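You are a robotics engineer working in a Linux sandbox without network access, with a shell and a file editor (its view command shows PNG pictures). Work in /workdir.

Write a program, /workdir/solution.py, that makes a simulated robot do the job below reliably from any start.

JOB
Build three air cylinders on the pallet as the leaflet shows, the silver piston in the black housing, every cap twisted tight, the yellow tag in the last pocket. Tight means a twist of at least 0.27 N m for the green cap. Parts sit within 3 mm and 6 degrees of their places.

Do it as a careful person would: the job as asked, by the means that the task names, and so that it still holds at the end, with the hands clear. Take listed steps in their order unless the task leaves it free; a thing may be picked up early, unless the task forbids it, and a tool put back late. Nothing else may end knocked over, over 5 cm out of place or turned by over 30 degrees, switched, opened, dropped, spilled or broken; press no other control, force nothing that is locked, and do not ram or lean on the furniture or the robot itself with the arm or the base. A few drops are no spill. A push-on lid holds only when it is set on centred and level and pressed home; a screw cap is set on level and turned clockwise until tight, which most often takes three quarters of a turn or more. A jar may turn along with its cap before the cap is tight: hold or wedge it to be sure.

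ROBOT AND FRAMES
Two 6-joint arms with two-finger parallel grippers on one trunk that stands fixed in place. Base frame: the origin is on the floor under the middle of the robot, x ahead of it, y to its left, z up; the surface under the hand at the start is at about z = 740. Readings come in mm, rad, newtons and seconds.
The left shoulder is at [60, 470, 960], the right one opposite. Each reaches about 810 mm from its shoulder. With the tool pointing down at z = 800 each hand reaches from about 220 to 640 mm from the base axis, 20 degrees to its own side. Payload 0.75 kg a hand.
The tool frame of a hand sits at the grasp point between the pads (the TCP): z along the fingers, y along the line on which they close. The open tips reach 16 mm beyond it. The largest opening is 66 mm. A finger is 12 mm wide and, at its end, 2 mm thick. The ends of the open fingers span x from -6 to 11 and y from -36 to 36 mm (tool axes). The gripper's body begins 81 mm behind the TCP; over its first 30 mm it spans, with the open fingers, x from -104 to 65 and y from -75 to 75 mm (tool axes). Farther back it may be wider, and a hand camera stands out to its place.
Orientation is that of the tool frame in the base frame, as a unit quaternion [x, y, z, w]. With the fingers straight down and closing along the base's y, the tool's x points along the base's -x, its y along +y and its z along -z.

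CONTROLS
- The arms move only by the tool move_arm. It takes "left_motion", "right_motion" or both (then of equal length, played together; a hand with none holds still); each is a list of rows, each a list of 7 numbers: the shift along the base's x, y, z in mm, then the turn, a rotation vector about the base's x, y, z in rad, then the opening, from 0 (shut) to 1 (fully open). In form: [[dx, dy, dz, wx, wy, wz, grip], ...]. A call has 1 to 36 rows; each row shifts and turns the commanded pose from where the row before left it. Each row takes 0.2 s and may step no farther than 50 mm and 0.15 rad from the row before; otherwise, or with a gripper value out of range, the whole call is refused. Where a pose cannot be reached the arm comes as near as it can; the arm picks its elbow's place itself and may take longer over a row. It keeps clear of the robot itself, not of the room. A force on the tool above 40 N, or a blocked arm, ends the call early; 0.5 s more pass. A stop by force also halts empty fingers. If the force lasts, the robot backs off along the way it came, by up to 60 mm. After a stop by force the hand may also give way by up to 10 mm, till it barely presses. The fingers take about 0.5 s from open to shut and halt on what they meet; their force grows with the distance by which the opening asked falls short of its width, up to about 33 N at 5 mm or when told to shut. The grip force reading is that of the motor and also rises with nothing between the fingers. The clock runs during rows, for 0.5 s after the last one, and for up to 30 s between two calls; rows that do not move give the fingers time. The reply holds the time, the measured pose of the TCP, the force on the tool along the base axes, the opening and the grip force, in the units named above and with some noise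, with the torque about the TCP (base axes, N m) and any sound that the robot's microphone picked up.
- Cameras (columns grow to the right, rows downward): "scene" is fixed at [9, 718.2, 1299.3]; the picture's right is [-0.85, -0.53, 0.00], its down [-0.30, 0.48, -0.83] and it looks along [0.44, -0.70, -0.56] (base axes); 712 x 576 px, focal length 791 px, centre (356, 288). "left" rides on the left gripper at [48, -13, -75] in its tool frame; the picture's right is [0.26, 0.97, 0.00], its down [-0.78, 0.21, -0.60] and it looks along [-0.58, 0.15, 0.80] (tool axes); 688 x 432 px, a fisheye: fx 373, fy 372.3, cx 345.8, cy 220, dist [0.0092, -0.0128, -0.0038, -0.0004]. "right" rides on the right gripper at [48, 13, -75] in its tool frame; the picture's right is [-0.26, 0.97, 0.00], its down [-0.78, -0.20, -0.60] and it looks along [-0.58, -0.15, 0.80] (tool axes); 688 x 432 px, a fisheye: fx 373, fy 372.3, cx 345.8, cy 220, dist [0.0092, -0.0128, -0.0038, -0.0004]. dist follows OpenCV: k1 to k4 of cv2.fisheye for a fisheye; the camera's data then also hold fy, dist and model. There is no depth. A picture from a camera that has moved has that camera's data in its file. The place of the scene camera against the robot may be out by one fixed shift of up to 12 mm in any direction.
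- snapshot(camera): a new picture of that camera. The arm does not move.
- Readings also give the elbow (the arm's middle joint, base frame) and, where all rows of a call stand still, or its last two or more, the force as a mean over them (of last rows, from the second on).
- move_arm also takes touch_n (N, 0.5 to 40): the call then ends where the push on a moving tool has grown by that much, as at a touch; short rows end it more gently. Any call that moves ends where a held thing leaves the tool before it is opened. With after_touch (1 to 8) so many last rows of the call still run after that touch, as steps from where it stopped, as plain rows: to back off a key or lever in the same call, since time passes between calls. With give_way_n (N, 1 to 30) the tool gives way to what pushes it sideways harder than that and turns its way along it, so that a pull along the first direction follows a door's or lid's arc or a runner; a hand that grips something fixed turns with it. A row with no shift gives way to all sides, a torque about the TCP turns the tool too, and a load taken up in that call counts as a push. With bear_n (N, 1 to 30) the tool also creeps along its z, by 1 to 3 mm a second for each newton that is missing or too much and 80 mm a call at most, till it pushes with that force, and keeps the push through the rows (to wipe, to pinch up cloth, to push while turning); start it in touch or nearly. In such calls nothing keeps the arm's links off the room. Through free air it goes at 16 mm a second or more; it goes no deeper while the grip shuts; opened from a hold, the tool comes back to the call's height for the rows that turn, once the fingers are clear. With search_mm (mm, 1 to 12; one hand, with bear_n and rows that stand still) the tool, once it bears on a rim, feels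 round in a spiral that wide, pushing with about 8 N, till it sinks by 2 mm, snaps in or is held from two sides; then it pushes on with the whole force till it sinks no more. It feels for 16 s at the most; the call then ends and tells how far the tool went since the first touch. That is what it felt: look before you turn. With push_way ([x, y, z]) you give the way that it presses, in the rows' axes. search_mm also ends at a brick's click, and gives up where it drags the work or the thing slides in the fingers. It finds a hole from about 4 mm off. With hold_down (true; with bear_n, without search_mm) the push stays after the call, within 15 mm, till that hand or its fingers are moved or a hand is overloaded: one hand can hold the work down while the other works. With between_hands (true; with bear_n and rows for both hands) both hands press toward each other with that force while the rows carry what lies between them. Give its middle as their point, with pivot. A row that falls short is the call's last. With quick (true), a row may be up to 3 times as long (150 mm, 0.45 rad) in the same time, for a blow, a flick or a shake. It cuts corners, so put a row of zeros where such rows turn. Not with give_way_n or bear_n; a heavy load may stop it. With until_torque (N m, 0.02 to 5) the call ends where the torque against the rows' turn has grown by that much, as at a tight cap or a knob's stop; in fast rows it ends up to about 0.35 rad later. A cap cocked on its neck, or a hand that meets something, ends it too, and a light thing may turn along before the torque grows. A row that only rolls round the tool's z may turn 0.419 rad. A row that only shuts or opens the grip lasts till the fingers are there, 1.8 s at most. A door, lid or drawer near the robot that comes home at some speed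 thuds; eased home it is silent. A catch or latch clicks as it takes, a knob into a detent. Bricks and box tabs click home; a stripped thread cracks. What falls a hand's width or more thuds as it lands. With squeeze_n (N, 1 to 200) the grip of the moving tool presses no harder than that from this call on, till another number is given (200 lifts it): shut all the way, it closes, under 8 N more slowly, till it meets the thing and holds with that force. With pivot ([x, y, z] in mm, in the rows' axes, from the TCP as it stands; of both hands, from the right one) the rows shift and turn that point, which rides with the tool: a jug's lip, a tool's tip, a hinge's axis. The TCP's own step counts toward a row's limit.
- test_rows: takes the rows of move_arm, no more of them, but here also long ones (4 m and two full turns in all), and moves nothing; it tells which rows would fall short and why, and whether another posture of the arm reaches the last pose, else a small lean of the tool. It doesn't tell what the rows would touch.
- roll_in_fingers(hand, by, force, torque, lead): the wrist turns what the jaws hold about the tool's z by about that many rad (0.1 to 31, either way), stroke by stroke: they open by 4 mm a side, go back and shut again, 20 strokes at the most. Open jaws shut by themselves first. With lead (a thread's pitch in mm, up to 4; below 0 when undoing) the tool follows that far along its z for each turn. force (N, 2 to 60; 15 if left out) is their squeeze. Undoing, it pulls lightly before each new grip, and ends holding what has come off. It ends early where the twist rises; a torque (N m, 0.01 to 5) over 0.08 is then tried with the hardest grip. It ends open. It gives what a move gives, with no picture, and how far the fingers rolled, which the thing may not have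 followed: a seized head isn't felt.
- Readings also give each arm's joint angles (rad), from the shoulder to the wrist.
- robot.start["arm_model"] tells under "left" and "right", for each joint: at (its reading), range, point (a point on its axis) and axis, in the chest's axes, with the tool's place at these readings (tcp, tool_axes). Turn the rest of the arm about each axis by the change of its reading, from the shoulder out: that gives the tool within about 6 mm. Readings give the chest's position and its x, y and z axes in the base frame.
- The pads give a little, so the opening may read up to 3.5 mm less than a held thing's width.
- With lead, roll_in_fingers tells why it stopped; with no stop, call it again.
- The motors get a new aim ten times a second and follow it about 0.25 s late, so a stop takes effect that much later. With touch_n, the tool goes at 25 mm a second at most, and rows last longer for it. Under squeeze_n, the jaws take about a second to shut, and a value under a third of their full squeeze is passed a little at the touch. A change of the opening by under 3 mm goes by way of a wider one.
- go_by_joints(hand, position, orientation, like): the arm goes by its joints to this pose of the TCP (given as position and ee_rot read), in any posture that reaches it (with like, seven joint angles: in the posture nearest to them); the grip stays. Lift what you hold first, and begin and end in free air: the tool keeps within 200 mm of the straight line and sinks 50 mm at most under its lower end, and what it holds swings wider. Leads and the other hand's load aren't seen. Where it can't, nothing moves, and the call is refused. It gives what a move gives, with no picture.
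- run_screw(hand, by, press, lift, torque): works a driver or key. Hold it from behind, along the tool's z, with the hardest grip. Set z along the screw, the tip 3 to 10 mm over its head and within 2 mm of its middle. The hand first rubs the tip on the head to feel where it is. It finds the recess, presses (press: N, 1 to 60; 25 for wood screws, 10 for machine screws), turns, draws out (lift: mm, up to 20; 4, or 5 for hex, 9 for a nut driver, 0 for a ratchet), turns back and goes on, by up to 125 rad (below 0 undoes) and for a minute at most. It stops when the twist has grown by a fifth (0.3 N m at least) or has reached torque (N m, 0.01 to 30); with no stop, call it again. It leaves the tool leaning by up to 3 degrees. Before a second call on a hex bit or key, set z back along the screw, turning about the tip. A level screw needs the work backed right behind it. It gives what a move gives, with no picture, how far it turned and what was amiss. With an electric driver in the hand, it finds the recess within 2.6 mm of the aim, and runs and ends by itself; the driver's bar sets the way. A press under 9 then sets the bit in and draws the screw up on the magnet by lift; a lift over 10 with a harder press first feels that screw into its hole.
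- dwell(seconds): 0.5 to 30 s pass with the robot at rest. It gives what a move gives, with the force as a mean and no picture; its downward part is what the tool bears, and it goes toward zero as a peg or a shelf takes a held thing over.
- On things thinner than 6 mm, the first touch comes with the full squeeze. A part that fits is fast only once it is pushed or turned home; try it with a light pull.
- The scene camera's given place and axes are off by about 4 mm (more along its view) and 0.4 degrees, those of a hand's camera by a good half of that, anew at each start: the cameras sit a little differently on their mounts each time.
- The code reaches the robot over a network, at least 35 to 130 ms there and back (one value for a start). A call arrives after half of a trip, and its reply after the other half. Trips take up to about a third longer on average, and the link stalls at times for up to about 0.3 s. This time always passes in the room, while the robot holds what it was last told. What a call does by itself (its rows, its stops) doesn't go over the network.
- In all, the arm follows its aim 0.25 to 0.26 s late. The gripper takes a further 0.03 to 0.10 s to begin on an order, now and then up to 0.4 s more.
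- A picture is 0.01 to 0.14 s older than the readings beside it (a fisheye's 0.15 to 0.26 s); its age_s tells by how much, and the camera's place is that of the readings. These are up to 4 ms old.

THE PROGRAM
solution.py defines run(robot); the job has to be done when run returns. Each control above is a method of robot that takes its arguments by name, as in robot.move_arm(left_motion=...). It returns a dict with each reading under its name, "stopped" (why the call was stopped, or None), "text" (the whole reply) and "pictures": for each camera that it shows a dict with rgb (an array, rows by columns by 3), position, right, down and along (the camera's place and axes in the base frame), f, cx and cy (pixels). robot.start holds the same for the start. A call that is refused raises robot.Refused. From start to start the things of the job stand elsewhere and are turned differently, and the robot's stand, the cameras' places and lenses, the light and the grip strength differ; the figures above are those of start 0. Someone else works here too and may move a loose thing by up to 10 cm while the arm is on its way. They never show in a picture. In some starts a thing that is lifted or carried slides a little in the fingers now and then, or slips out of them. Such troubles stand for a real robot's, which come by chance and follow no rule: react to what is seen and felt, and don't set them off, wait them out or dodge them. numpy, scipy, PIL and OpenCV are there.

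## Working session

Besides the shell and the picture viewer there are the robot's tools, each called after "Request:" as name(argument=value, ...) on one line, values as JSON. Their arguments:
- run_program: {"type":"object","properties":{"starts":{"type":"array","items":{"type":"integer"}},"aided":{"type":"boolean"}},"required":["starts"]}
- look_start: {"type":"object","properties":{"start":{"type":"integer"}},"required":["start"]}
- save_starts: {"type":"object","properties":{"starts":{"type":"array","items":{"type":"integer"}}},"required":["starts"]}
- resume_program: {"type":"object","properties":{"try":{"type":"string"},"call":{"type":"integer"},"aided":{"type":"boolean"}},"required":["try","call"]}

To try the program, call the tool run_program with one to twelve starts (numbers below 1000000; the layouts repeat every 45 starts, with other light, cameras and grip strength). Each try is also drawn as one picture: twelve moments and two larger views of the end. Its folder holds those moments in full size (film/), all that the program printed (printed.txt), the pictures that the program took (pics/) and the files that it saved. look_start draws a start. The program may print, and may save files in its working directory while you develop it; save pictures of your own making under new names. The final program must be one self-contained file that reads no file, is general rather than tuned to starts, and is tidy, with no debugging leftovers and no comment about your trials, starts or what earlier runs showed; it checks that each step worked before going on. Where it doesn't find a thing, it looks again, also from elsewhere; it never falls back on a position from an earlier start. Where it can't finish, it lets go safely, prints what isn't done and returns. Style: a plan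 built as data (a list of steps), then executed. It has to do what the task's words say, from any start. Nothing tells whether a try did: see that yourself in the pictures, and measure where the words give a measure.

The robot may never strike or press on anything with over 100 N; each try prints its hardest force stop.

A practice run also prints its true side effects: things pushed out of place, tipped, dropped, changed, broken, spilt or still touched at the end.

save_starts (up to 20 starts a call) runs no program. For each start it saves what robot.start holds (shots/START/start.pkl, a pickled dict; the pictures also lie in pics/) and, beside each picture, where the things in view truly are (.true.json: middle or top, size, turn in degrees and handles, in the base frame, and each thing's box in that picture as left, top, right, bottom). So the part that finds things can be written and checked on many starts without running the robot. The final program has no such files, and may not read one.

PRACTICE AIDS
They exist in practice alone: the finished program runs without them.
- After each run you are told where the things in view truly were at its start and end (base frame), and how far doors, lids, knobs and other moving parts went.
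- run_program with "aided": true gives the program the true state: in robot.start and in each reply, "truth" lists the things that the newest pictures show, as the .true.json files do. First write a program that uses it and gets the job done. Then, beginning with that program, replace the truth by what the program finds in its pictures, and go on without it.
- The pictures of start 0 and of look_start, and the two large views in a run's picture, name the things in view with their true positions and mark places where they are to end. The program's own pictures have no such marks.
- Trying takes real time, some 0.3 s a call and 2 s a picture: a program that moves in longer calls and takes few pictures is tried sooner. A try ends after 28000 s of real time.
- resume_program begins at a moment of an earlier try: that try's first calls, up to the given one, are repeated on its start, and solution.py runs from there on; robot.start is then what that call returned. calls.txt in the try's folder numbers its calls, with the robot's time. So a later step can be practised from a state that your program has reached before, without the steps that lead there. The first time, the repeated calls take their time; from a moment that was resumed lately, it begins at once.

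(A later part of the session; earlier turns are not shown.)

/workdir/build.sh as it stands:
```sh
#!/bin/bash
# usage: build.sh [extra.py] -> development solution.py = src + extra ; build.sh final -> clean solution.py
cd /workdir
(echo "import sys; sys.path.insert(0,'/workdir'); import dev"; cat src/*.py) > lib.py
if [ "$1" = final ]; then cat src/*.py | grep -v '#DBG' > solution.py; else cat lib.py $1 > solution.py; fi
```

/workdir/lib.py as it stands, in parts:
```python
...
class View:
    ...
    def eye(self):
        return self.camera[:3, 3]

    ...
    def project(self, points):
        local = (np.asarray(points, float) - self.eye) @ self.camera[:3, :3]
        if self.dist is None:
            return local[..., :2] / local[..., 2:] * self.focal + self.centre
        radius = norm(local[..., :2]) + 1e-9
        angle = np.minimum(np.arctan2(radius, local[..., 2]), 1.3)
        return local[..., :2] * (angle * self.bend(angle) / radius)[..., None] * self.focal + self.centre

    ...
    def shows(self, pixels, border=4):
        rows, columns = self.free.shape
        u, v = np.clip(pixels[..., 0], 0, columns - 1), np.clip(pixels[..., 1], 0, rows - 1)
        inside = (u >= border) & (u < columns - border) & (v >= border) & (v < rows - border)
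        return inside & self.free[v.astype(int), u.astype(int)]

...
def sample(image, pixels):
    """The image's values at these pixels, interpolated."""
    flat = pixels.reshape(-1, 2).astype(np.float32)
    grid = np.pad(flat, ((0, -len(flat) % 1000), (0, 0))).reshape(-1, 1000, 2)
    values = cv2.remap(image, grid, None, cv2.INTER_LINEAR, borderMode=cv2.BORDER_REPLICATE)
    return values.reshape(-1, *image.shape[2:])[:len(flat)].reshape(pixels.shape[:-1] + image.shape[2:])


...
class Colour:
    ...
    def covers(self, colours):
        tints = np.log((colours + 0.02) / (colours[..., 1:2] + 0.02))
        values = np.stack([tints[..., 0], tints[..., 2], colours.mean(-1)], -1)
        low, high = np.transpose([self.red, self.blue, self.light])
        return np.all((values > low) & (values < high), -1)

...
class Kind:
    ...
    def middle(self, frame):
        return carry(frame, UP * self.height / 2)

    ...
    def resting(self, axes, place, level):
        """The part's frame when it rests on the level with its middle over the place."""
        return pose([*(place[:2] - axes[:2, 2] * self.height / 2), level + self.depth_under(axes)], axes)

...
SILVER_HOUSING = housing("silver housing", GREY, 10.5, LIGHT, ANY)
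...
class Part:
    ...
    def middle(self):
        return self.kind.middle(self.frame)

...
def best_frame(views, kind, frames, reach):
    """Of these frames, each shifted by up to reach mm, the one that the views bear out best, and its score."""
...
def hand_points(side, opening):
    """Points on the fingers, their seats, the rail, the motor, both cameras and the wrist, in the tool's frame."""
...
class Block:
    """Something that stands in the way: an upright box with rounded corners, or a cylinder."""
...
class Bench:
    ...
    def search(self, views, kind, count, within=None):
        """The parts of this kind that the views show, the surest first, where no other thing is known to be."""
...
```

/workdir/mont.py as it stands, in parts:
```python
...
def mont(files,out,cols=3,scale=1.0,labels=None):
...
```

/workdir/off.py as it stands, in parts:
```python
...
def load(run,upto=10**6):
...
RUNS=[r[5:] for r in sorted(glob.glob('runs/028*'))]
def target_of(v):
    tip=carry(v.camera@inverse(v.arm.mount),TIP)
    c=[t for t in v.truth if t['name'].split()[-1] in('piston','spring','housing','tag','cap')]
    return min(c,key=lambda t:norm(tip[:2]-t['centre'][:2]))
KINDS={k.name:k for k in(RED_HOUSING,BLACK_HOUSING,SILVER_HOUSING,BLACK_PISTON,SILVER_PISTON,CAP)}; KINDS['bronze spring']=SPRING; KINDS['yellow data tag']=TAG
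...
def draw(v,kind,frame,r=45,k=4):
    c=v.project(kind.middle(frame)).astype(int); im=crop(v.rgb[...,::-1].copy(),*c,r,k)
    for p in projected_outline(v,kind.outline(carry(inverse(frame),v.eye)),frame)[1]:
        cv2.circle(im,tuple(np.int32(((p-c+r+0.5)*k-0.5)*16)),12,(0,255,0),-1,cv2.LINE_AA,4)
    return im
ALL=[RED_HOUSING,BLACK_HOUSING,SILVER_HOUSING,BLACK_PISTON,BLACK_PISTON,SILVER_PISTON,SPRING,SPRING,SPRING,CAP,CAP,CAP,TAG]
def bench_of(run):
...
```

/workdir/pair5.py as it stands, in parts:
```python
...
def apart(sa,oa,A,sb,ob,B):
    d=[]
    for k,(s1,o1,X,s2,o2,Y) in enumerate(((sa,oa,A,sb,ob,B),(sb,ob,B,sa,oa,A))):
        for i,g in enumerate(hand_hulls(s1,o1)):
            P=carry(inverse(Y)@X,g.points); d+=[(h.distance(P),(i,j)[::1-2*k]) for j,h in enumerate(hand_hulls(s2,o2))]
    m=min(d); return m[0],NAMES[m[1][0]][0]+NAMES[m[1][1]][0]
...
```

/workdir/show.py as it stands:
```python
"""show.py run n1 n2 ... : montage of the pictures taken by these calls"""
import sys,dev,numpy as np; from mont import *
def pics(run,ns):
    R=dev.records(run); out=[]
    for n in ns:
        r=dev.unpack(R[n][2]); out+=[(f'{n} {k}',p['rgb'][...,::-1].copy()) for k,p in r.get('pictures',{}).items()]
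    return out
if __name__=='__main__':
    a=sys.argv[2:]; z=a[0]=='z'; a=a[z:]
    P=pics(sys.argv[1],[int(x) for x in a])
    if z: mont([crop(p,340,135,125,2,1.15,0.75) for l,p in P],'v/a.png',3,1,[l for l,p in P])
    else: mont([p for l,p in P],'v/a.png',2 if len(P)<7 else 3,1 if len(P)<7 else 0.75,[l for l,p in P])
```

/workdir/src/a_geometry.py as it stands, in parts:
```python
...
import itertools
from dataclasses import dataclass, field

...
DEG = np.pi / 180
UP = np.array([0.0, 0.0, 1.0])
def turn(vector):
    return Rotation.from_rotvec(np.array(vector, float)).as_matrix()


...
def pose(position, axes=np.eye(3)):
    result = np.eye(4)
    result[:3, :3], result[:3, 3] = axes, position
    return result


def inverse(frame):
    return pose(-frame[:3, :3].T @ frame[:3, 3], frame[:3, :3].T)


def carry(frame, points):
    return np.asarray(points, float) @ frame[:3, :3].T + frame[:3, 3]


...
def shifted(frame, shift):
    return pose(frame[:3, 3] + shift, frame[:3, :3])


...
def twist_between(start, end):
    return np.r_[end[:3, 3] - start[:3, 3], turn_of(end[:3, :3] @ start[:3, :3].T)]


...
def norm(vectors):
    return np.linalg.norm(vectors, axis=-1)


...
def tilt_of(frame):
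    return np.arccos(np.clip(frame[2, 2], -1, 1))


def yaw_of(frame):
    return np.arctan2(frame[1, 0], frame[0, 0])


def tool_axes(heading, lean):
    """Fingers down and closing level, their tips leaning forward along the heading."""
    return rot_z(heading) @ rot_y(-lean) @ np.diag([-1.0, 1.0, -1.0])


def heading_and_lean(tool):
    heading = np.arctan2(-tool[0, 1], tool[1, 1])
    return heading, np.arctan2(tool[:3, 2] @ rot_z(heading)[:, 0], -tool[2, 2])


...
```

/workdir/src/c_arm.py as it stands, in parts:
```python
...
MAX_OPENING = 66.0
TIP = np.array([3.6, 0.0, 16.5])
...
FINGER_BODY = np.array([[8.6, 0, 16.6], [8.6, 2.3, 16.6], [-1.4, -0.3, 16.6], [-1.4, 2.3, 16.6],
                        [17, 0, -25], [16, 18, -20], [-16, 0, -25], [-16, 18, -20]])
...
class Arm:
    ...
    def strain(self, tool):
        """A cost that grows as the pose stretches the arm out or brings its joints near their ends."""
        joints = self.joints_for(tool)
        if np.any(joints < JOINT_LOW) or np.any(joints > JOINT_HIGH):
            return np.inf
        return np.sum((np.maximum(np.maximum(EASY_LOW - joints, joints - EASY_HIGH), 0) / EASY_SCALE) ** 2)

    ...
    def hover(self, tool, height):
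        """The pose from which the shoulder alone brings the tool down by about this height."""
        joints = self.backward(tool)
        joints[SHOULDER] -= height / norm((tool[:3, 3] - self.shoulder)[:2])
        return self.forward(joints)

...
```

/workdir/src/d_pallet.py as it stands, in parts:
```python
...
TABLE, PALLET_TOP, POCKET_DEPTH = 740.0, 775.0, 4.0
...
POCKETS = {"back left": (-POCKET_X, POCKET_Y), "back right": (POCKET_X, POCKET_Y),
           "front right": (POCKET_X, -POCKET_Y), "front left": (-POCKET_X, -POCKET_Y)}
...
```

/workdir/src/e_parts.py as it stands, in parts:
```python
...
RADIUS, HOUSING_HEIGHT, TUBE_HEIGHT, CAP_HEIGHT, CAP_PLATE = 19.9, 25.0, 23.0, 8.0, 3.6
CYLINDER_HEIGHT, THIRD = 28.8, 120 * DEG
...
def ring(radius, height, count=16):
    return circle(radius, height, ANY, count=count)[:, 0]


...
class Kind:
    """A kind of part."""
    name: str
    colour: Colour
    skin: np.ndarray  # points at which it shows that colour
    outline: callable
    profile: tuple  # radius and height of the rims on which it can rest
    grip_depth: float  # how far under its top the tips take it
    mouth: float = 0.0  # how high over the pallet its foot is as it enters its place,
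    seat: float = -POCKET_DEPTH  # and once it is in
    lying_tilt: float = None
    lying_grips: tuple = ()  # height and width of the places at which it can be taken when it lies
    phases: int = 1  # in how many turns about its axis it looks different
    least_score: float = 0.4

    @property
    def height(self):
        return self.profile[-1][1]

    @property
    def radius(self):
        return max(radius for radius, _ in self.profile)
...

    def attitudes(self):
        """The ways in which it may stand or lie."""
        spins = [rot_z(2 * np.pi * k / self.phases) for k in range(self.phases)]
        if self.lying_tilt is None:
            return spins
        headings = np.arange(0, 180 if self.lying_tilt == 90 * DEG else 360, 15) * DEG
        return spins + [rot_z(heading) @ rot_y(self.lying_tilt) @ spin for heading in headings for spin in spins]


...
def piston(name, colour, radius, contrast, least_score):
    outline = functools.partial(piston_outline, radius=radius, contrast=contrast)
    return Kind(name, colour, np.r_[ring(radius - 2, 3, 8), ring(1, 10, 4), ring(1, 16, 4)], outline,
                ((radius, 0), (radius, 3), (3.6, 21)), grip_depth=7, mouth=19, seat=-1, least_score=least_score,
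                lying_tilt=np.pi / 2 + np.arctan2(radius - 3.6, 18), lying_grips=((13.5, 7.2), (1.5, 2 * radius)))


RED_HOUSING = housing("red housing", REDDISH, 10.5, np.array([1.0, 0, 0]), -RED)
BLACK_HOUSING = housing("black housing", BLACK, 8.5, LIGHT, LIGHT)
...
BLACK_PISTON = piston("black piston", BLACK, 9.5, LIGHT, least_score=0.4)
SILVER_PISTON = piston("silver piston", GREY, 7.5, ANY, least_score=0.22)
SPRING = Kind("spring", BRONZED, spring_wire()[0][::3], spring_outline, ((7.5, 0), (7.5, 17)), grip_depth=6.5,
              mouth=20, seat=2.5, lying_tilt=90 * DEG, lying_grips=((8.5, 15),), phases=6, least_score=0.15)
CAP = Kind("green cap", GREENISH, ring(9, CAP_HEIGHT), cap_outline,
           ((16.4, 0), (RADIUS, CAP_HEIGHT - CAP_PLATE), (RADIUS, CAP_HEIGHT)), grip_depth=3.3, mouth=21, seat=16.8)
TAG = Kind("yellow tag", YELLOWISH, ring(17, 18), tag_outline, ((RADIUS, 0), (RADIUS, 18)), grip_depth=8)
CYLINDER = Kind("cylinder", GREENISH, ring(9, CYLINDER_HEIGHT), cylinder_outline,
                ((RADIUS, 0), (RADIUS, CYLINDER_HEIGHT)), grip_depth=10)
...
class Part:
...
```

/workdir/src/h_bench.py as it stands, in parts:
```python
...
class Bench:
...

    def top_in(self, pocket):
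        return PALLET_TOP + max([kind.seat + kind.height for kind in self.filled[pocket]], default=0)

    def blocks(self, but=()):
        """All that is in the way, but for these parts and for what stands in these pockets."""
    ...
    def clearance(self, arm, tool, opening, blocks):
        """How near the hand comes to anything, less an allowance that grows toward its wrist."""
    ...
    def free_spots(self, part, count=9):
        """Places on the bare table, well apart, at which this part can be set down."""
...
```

View /workdir/start0/pics/000_scene.png

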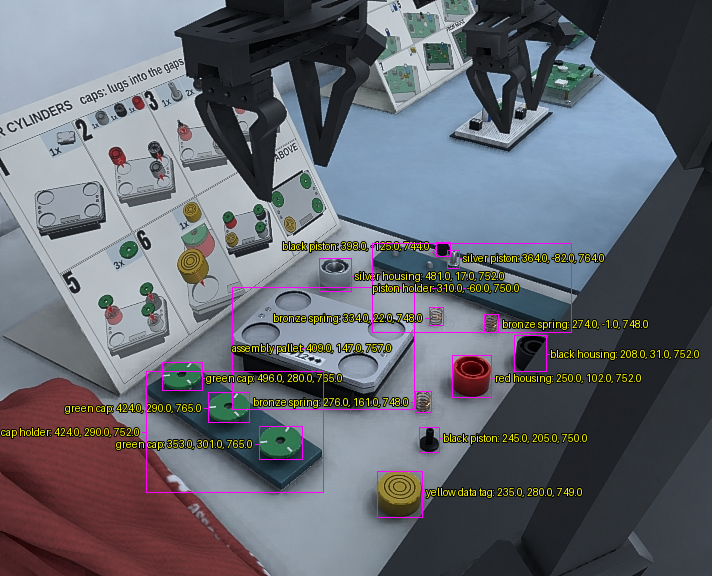

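```bash
cd /workdir; ./build.sh; cat > t2.py <<'E'
from off import *
import time,sys
ims=[];labs=[]
for run in RUNS:
    b,V,T=bench_of(run)
    for v in V[14:]:
        t=target_of(v); c=np.array(t['centre'],float); k=KINDS[t['name']]
        if k is not SILVER_HOUSING or not v.shows(v.project(c),25): continue
        P=b.search([v],k,3,Block(c,0,30))
        s,f=best_frame([v],k,[k.resting(np.eye(3),c,740)],12)
        px=v.project(carry(f,k.skin)); col=sample(v.colour,px)
        print(run,v.n,[round(p.score,2) for p in P],'%.2f'%s,k.middle(f)-c,k.colour.covers(col).mean(),np.median(np.log((col+.02)/(col[:,1:2]+.02)),0),np.median(col.mean(1)))
        ims.append(draw(v,k,f,70,2)); labs.append(run[4:])
mont(ims,'v/a.png',4,1,labs)
E
python t2.py
```

```text
028_start1 69 [np.float64(0.66)] 0.64 [ 3.  -3.   0.5] 1.0 [-0.11  0.    0.13] 0.8282652
028_start10 88 [np.float64(0.48)] 0.68 [1.5  2.25 0.5 ] 1.0 [-0.1   0.    0.08] 0.91157424
028_start16 93 [np.float64(0.65)] 0.68 [-0.75  3.    0.5 ] 1.0 [-0.11  0.    0.13] 1.0279336
028_start26 91 [np.float64(0.49)] 0.67 [1.5 1.5 0.5] 1.0 [-0.12  0.    0.12] 0.80909777
028_start29 93 [] 0.62 [4.5 0.  0.5] 1.0 [-0.08  0.    0.06] 0.8752168
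028_start35 87 [] 0.64 [3.75 3.75 0.5 ] 1.0 [-0.09  0.    0.11] 1.0028516
028_start38 91 [] 0.68 [-3.   1.5  0.5] 1.0 [-0.12  0.    0.09] 1.0281007
028_start4 92 [np.float64(0.65)] 0.69 [-0.75  2.25  0.5 ] 1.0 [-0.07  0.    0.06] 0.9562793
028_start43 97 [np.float64(0.65)] 0.66 [3.75 0.75 0.5 ] 1.0 [-0.11  0.    0.12] 0.98438346
028_start5 92 [] 0.68 [3.75 0.75 0.5 ] 1.0 [-0.13  0.    0.12] 0.82950544
```

```bash
cd /workdir; ls runs | grep -E '^02[4-7]'; tail -50 runs/026_start11/log.txt | cut -c1-220
```

```text
024_start11
025_start11
026_start11
027_start0
027_start12
027_start19
027_start2
027_start25
027_start27
027_start4
027_start5
027_start6
027_start9
line up True
error [-0.7   1.24 -2.49]
cap [465.25  69.46 791.58] tilt 0.1 71 76
cap in hand [-0.39 -0.76 -5.28]
78 shut left tip [465.63  69.96 794.25] hl [-14.55  -0.28] w 38.6 32.4 F [-1.   1.3  0.5] M [-0.2  -0.07  0.04] None
80 run down left tip [465.18  70.56 794.18] hl [-29.28  -0.6 ] w 38.6 33.1 F [-11.3  11.3   1.3] M [-0.14 -0.2   0.02] None
81 run down left tip [465.52  70.26 794.26] hl [-44.4   -0.37] w 38.6 32.8 F [-5.5  6.2  2. ] M [-0.12 -0.22  0.03] None
82 run down left tip [465.55  69.54 794.25] hl [-59.07  -0.38] w 38.6 33.2 F [-4.8  4.2  3.3] M [-0.12 -0.19  0.01] None
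83 run down left tip [465.51  69.62 794.13] hl [-74.2   -0.22] w 38.6 33.1 F [ 0.1 -1.2  4.1] M [-0.09 -0.17  0.07] None
      THETA 0.0 housing [466.0, 69.0, 783.0] -31.0 0 pallet [430.0, 10.0, 757.0] -90.0
87 deep left tip [465.23  69.74 791.42] hl [-74.61  -0.21] w 38.7 33.0 F [ 3.5 -4.2  5.1] M [0.15 0.12 0.03] None
88 go [-1.87  1.82 -2.39] [ 0.3   0.21 -0.02]
89 go [-0.42 -0.09  4.69] [-0.15 -0.17  0.01]
90 go [ 1.01 -1.93 -3.56] [-0.04  0.18 -0.23]
cap [350.71  -2.03 893.64] tilt 0.2 50 51
held [2.46 0.13 7.43]
[ 0.61  0.07  1.98 -0.06  0.89  0.08] [ 0.57  0.73  1.94  1.91  1.38 -2.63] [array([ 371.38, -250.42,  910.35]), array([ 329.57, -216.09,  879.09]), array([ 297.05, -176.72,  865.74]), array([ 281.43, -136.38,  865.59]),
92 arrived right tip [358.14 -56.52 876.79] hl [96.97 89.68] w 60.0 0.0 F [-4.3 -2.7  4.6] M [-0.28 -0.05  0.  ] None
94 go [0.59 0.66 0.13] [-0.11 -0.29 -0.04]
98 go [ 0.52 -0.75  0.42] [-0.21 -0.04 -0.1 ]
101 holds right tip [350.2    2.66 878.7 ] hl [96.97 89.86] w 38.9 33.1 F [-5.5 -5.3  5.6] M [-0.26 -0.1  -0.03] None
101  left tip [350.89  -1.42 893.87] hl [-28.44   0.01] w 38.7 33.1 F [ 3.3 -3.9 -0.6] M [ 0.07 -0.02 -0.07] None
104 open left tip [350.08  -1.81 893.96] hl [-28.55   0.  ] w 47.6 0.2 F [ 4.4 -4.3 -1.5] M [-0.14  0.04  0.  ] None
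cap [351.2   -1.62 893.61] tilt 0.7 65 70
top in hand [-1.45  0.76 -8.2 ]
106 go [-0.23  0.85 -3.08] [ 0.28  0.17 -0.02]
line up True
cap [351.68  -0.94 893.79] tilt 0.8 72 76
top in hand [-0.15  0.63  0.69]
111 rim left tip [351.65  -0.65 898.29] hl [-28.56  -0.36] w 38.7 32.8 F [-0.6  1.3  0.9] M [-0.01  0.02 -0.03] None
   yaws [('red housing', 15.0, 0, [352.0, -1.0, 885.0]), ('green cap', -45.0, 0, [352.0, -1.0, 898.0]), ('leaflet', -95.0, 0, [740.0, 48.0, 873.0])]
113 h -32.0 tau -0.28 dq6 -0.027 R M [-0.04 -0.03 -0.12] F [-7.7 11.9  0. ] [-2.3 -1.8  2. ]
114 h -36.7 tau -0.31 dq6 -0.032 R M [ 0.04 -0.01 -0.16] F [-4.8  7.9  1.1] [-1.3 -2.9  1.8]
115 h -41.0 tau -0.43 dq6 -0.044 R M [ 0.04 -0.06 -0.25] F [-3.3  4.5  0.9] [-2.1 -0.5  2.4]
116 h -46.7 tau -0.28 dq6 -0.033 R M [ 0.24  0.06 -0.21] F [ 4.1 -6.9  4.8] [-1.9 -2.4  0.8]
   yaws [('red housing', 14.0, 0, [354.0, -2.0, 885.0]), ('green cap', -62.0, 0, [354.0, -2.0, 898.0]), ('leaflet', -95.0, 0, [740.0, 48.0, 873.0])]
118 h -51.4 tau -0.33 dq6 -0.037 R M [-0.07 -0.08 -0.25] F [-7.  13.4  0.3] [-2.3 -2.   3.1]
119 h -55.9 tau -0.35 dq6 -0.045 R M [-0.01 -0.03 -0.25] F [-5.5  9.1 -0.6] [-2.9 -1.3  1.7]
120 h -61.3 tau -0.27 dq6 -0.038 R M [ 0.18  0.02 -0.2 ] F [ 5.5 -8.3  4.4] [-1.3 -1.2  1. ]
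121 h -66.2 tau -0.31 dq6 -0.040 R M [ 0.17  0.03 -0.28] F [ 6.6 -9.5  5.9] [-1.8 -1.8  0.7]
   yaws [('red housing', 14.0, 0, [355.0, -2.0, 885.0]), ('green cap', -79.0, 0, [355.0, -2.0, 897.0])]
123 h -70.5 tau -0.48 dq6 -0.052 R M [ 0.2   0.01 -0.34] F [ 5.9 -9.5  5.6] [-1.2 -2.2  1. ]
124 h -75.9 tau -0.38 dq6 -0.044 R M [-0.14 -0.02 -0.39] F [-6.7 11.   0.3] [-0.5 -1.2  1.3]
125 h -81.4 tau -0.30 dq6 -0.036 R M [-0.07  0.01 -0.36] F [-2.4  5.9  0.3] [-1.3 -1.3  1.7]
126 h -85.8 tau -0.40 dq6 -0.047 R M [ 0.07  0.05 -0.34] F [ 4.7 -7.7  3.3] [-1.2 -0.8  1.2]
   yaws [('red housing', 14.0, 0, [354.0, -2.0, 884.0]), ('green cap', -98.0, 0, [354.0, -2.0, 897.0])]
128 h -91.0 tau -0.37 dq6 -0.043 R M [ 0.02  0.03 -0.35] F [ 1.7 -2.8  3.5] [-2.1 -0.5  1.7]
129 h -95.4 tau -0.44 dq6 -0.052 R M [ 0.03  0.03 -0.39] F [ 0.7 -3.5  1.9] [-1.7 -1.3  1.7]
130 h -99.8 tau -0.58 dq6 -0.064 R M [-0.08 -0.05 -0.48] F [  8.1 -13.2   2.8] [-0.8 -0.1  1.3]
   yaws [('red housing', 14.0, 0, [355.0, -2.0, 882.0]), ('green cap', -109.0, 0, [355.0, -2.0, 895.0])]
```

```bash
cd /workdir; python show.py 026_start11 93 95 96 97 99 102 && echo ok
```

```text
ok
```

View /workdir/v/a.png

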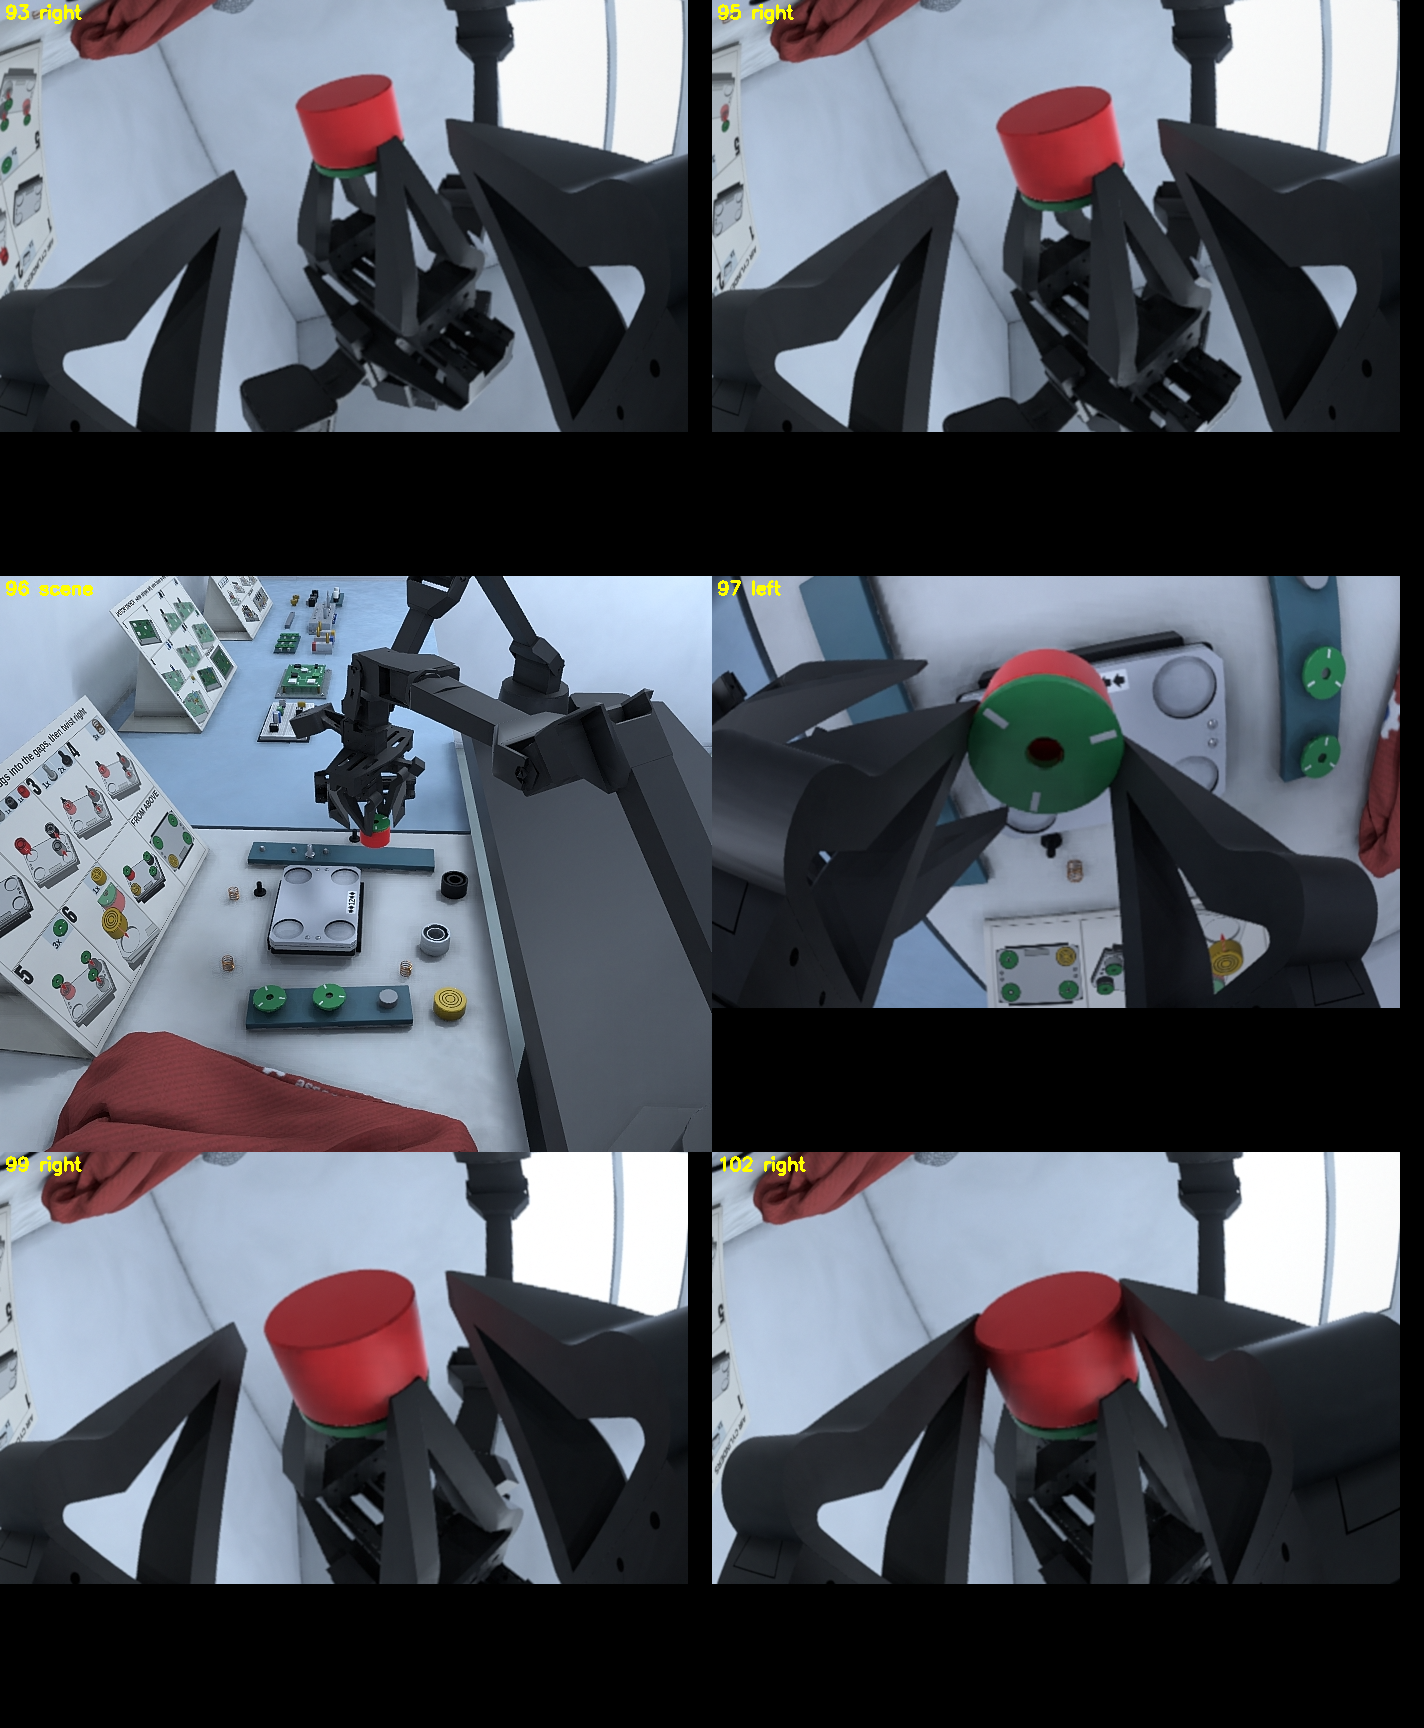

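```bash
cd /workdir; cat > src/i_planner.py <<'E'


# ---------------------------------------------------------------------------- choosing how to move a part

LEANS, LYING_LEANS = np.arange(-20, 41, 10) * DEG, np.arange(-40, 51, 10) * DEG
HEADINGS = np.arange(0, 360, 15) * DEG
GAP = 9.0  # by how much the open fingers are wider than the part
DETOUR = 6.0  # the cost of setting a part down on the way
RIM = PALLET_TOP - POCKET_DEPTH + HOUSING_HEIGHT


def pinch_point(lean):
    """The point of the tips that meets the axis of a standing part: toward their lower corner if they lean."""
    return TIP + [3.5 * np.clip(lean / (30 * DEG), -1, 1), 0, 0]


def tool_at(point, heading, lean):
    axes = tool_axes(heading, lean)
    return pose(point - axes @ pinch_point(lean), axes)


def lowest_tip(tool):
    return carry(tool, FINGER_BODY[:4])[:, 2].min()


@dataclass
class Grasp:
    cost: float
    arm: Arm
    tool: np.ndarray
    width: float
    opening: float = MAX_OPENING
    entry: float = 0.0  # how far the tips come down beside the part


@dataclass
class Move:
    """A part is taken, and put into its pocket or, if there is a spot, down on the table."""
    cost: float = np.inf
    pick: Grasp = None
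    put: Grasp = None
    spot: np.ndarray = None


def cheapest(options):
    return min(options, key=lambda option: option.cost, default=Move())


class Planner:
    """Finds the easiest next move on a part's way to its pocket."""

    def __init__(self, bench, part, pocket):
        self.bench, self.part, self.pocket, self.kind = bench, part, pocket, part.kind
        self.blocks = bench.blocks(but=[part, pocket] if part.level > PALLET_TOP else [part])
        foot = bench.pocket(pocket) + UP * self.kind.seat
        self.in_pocket = self.standing_grasps(foot + UP * self.kind.drop, 0, bench.blocks(but=[part, pocket]))

    def grasp(self, arm, tool, width, entry, blocks):
        """The cost of having the hand here: the strain on the arm, the lean and the want of room."""
        cost = arm.strain(tool)
        if cost > 25:
            return Grasp(np.inf, arm, tool, width)
        drift = arm.hover(tool, entry)[:3, 3] - tool[:3, 3]
        opening = min(width + GAP + 2 * abs(drift @ tool[:3, 1]), MAX_OPENING)
        room = min(self.bench.clearance(arm, shifted(tool, drift * share), opening, blocks) for share in (0, 1))
        cost += (heading_and_lean(tool)[1] / (28 * DEG)) ** 2 + (max(7 - room, 0) / 2) ** 2 + 100 * max(0.5 - room, 0)
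        return Grasp(cost if room > -0.5 else np.inf, arm, tool, width, opening, entry)

    def standing_grasps(self, foot, entry, blocks):
        """For each arm and lean, the grasps at all headings."""
        point = foot + UP * (self.kind.height - self.kind.grip_depth)
        return [[self.grasp(arm, tool_at(point, heading, lean), self.kind.width, entry, blocks) for heading in HEADINGS]
                for arm in self.bench.arms for lean in LEANS]

    def lying_grasps(self, frame, level, leans):
        """The grasps across the lying part, with the tips down on what it lies on."""
        along = np.arctan2(frame[1, 2], frame[0, 2])
        for (height, width), heading, lean in itertools.product(self.kind.lying_grips, (along, along + np.pi), leans):
            axes = tool_axes(heading, lean)
            tool = pose(carry(frame, UP * height) - axes @ TIP, axes)
            tool = shifted(tool, axes[:, 2] * (lowest_tip(tool) - level - 0.5) / np.cos(lean))
            for arm in self.bench.arms:
                yield self.grasp(arm, tool, width, 2 * self.kind.radius, self.blocks)

    @staticmethod
    def pairing(picks, puts, turns=range(len(HEADINGS))):
        """The cheapest pick and put by the same arm at the same lean, their headings one of these steps apart."""
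        return cheapest(Move(pick.cost + put.cost, pick, put) for picks, puts in zip(picks, puts)
                        for k, pick in enumerate(picks) for put in (puts[(k + step) % len(puts)] for step in turns))

    @staticmethod
    def with_change_of_posture(pick):
        turned = norm(twist_between(pick.arm.tool, pick.tool)[3:])
        return replace(pick, cost=pick.cost + min(1.0, turned / (30 * DEG)))

    @functools.cached_property
    def spots(self):
        """Free spots on the table, each with the grasps there and the cost of going on from it."""
        spots = self.bench.free_spots(self.part)
        tables = [self.standing_grasps(spot, self.kind.grip_depth, self.blocks) for spot in spots]
        return sorted(((spot, table, DETOUR + self.pairing(table, self.in_pocket).cost)
                       for spot, table in zip(spots, tables)), key=lambda row: row[2])

    def next_move(self, detours=True):
        if not self.part.upright:
            return self.move_lying() if detours else Move(2 * DETOUR)
        picks = self.standing_grasps(self.part.frame[:3, 3], self.kind.grip_depth, self.blocks)
        picks = [[self.with_change_of_posture(pick) for pick in row] for row in picks]
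        turns = range(len(HEADINGS))
        if self.kind is CAP:
            first = round((self.bench.gaps(self.pocket) - yaw_of(self.part.frame)) / HEADINGS[1])
            turns = range(first, first + len(HEADINGS), len(HEADINGS) // 3)
        moves = [self.pairing(picks, self.in_pocket, turns)]
        if detours and moves[0].cost > DETOUR + 3 and self.kind is not CYLINDER:
            for spot, table, onward in self.spots:
                move = self.pairing(picks, table)
                moves.append(replace(move, cost=move.cost + onward, spot=spot))
        return cheapest(moves)

    def set_downs(self, pick, lean):
        """The moves that set the part down at the best spots with this lean, each with the part's frame there."""
        held = inverse(pick.tool) @ self.part.frame
        for (spot, _, onward), heading in itertools.product(self.spots[:5], HEADINGS[::2]):
            frame = self.kind.resting(tool_axes(heading, lean) @ held[:3, :3], spot, TABLE)
            tool = frame @ inverse(held)
            if lowest_tip(tool) > TABLE - 1:
                put = self.grasp(pick.arm, tool, pick.width, 0, self.blocks)
                yield Move(pick.cost + put.cost + onward, pick, put, spot), frame

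    def move_lying(self):
        """Stands the part up or, where there is no room to take it steeply enough, lays it down elsewhere."""
        picks = map(self.with_change_of_posture, self.lying_grasps(self.part.frame, self.part.level, LYING_LEANS))
        picks = sorted((pick for pick in picks if pick.cost < np.inf), key=lambda pick: pick.cost)
        ways = []
        for pick, lean in itertools.product(picks, LYING_LEANS):
            tilt = self.kind.off_upright(tool_axes(0, lean) @ pick.tool[:3, :3].T @ self.part.frame[:3, :3])
            if tilt < self.kind.rights_itself and pick.width == self.kind.width:
                ways.append((pick, lean, (tilt / (15 * DEG)) ** 2))
        ways.sort(key=lambda way: way[0].cost + way[2] + (way[1] / (28 * DEG)) ** 2)
        moves = [replace(move, cost=move.cost + wobble) for pick, lean, wobble in ways[:10]
                 for move, _ in self.set_downs(pick, lean)]
        if picks and cheapest(moves).cost > picks[0].cost + 3 * DETOUR + 4:
            for move, frame in self.set_downs(picks[0], heading_and_lean(picks[0].tool)[1]):
                steep = [pick for pick in self.lying_grasps(frame, TABLE, LYING_LEANS[-1:])
                         if pick.width == self.kind.width and pick.tool[:3, 2] @ frame[:3, 2] < 0]
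                moves.append(replace(move, cost=move.cost + cheapest(steep).cost + DETOUR + 5))
        return cheapest(moves)
E
python - <<'E'
import re
def sub(f,a,b):
    s=open(f).read(); assert s.count(a)==1,(f,a,s.count(a)); open(f,'w').write(s.replace(a,b))
sub('src/a_geometry.py','from dataclasses import dataclass, field','from dataclasses import dataclass, replace')
sub('src/e_parts.py','''    seat: float = -POCKET_DEPTH  # and once it is in
    lying_tilt: float = None
''','''    seat: float = -POCKET_DEPTH  # and once it is in
    drop: float = 0.0  # how far above its seat the fingers have to let it go
    lying_tilt: float = None
    rights_itself: float = 0.0  # from up to this tilt
''')
sub('src/e_parts.py','''    def attitudes(self):''','''    def off_upright(self, axes):
        """The tilt from standing; a part that lies level can stand on either end."""
        tilt = tilt_of(axes)
        return min(tilt, np.pi - tilt) if self.lying_tilt == 90 * DEG else tilt

    def attitudes(self):''')
sub('src/e_parts.py','''grip_depth=7, mouth=19, seat=-1, least_score=least_score,
                lying_tilt=np.pi / 2 + np.arctan2(radius - 3.6, 18), lying_grips=((13.5, 7.2), (1.5, 2 * radius)))''','''grip_depth=7, mouth=19, seat=-1, drop=10,
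                lying_tilt=np.pi / 2 + np.arctan2(radius - 3.6, 18), rights_itself=30 * DEG,
                lying_grips=((13.5, 7.2), (1.5, 2 * radius)), least_score=least_score)''')
sub('src/e_parts.py','''              mouth=20, seat=2.5, lying_tilt=90 * DEG, lying_grips=((8.5, 15),), phases=6, least_score=0.15)''','''              mouth=20, seat=2.5, drop=10, lying_tilt=90 * DEG, rights_itself=21 * DEG, lying_grips=((8.5, 15),),
              phases=6, least_score=0.15)''')
sub('src/e_parts.py','grip_depth=3.3, mouth=21','grip_depth=3.8, mouth=21')
sub('src/h_bench.py','''    def top_in(self, pocket):''','''    def gaps(self, pocket):
        """The yaw of the gaps between the ledges of the housing in this pocket, up to a third of a turn."""
        return yaw_of(self.pallet) + self.ledges[pocket] + THIRD / 2

    def top_in(self, pocket):''')
E
cat > t2.py <<'E'
from off import *
import time,sys
PL=[(RED_HOUSING,'back left'),(BLACK_HOUSING,'back right'),(SILVER_HOUSING,'front right'),(BLACK_PISTON,'back left'),(SILVER_PISTON,'back right'),(BLACK_PISTON,'front right')]+[(k,p) for k in(SPRING,CAP) for p in('back left','back right','front right')]+[(TAG,'front left')]
def hl(t): return '%d/%d'%tuple(np.round(np.array(heading_and_lean(t))/DEG))
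for run in RUNS[int(sys.argv[1])::2]:
    b,V,T=bench_of(run); views=V[:14]; f='v/loose_%s.pkl'%run
    if os.path.exists(f): b.loose=[Part([k for k in ALL if k.name==n][0],*r) for n,*r in pickle.load(open(f,'rb'))]
    else:
        for kind in sorted(set(b.wanted), key=lambda kind: (-kind.radius, -kind.least_score, kind.name)):
            b.loose += b.search(views, kind, b.wanted.count(kind) + 5)[:b.wanted.count(kind) + 1]
        pickle.dump([(p.kind.name,p.frame,p.level,p.score) for p in b.loose],open(f,'wb'))
    b.loose=[p for p in b.loose if min(norm(p.middle-t['centre']) for t in T if KINDS.get(t['name']) is p.kind)<12]
    b.area = ConvexHull([part.middle[:2] for part in b.loose]+ list(carry(b.pallet, ring(100, 0))[:, :2])).equations
    b.ledges={p:0.3 for p in POCKETS}; t0=time.time(); out=[]
    for kind,pocket in PL:
        pl=min((Planner(b,p,pocket) for p in b.loose if p.kind is kind),key=lambda p:p.next_move(False).cost); p=pl.part
        for leg in range(4):
            m=pl.next_move()
            if m.cost==np.inf: out.append('%s NONE %s'%(kind.name,p.middle)); break
            if m.cost>5 or m.spot is not None: out.append('%s%s %.1f(%.1f+%.1f) %s %s>%s%s'%(kind.name,'' if p.upright else '(L)',m.cost,m.pick.cost,m.put.cost,m.pick.arm.name[0],hl(m.pick.tool),hl(m.put.tool),'' if m.spot is None else m.spot[:2]))
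            if m.spot is None: break
            fr=m.put.tool@inverse(m.pick.tool)@p.frame
            p.frame=kind.resting(np.eye(3),m.spot,TABLE) if kind.off_upright(fr)<45*DEG else fr; p.level=TABLE; pl=Planner(b,p,pocket)
        b.loose.remove(p); b.filled[pocket].append(kind)
    print(run[4:],'%.0fs'%(time.time()-t0),'; '.join(out),flush=True)
E
./build.sh; (OMP_NUM_THREADS=1 timeout 570 python t2.py 0 > v/o0.txt 2>&1 &  OMP_NUM_THREADS=1 timeout 570 python t2.py 1 > v/o1.txt 2>&1; wait); cat v/o0.txt v/o1.txt
```

```text
start10 385s black piston 8.0(6.9+1.1) l -90/30>-15/30; spring(L) 13.0(4.2+2.0) r 90/40>-60/-40[267. -42.]
```

```bash
cd /workdir; cat > t3.py <<'E'
from off import *
import cProfile,pstats
run='028_start10'; b,V,T=bench_of(run)
b.loose=[Part([k for k in ALL if k.name==n][0],*r) for n,*r in pickle.load(open('v/loose_%s.pkl'%run,'rb'))]
print(len(hand_points(1,50)),len(b.blocks()),len(b.cloth))
cProfile.run("Planner(b,b.loose[0],'back left').next_move(False)",'v/prof'); pstats.Stats('v/prof').sort_stats('cumtime').print_stats(14)
E
python t3.py | cut -c1-150
```

```text
894 82 62
Mon Dec 21 20:21:48 2026    v/prof

         2043163 function calls (1979293 primitive calls) in 20.315 seconds

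   Ordered by: cumulative time
   List reduced from 171 to 14 due to restriction <14>

   ncalls  tottime  percall  cumtime  percall filename:lineno(function)
        1    0.000    0.000   20.319   20.319 {built-in method builtins.exec}
        1    0.001    0.001   20.319   20.319 <string>:1(<module>)
        2    0.008    0.004   19.963    9.982 /workdir/lib.py:1414(standing_grasps)
      672    0.024    0.000   19.846    0.030 /workdir/lib.py:1403(grasp)
65048/1178    0.079    0.000   19.012    0.016 {built-in method builtins.min}
     1260    0.013    0.000   18.971    0.015 /workdir/lib.py:1410(<genexpr>)
      840    4.216    0.005   18.933    0.023 /workdir/lib.py:1172(clearance)
        1    0.001    0.001   14.322   14.322 /workdir/lib.py:1449(next_move)
    63870    2.283    0.000   12.311    0.000 /workdir/lib.py:1035(distance)
    63870    3.976    0.000   10.028    0.000 /workdir/lib.py:1030(aside)
        1    0.000    0.000    5.996    5.996 /workdir/lib.py:1397(__init__)
   273912    3.990    0.000    3.990    0.000 {method 'reduce' of 'numpy.ufunc' objects}
    70134    0.270    0.000    2.800    0.000 /workdir/lib.py:80(norm)
```

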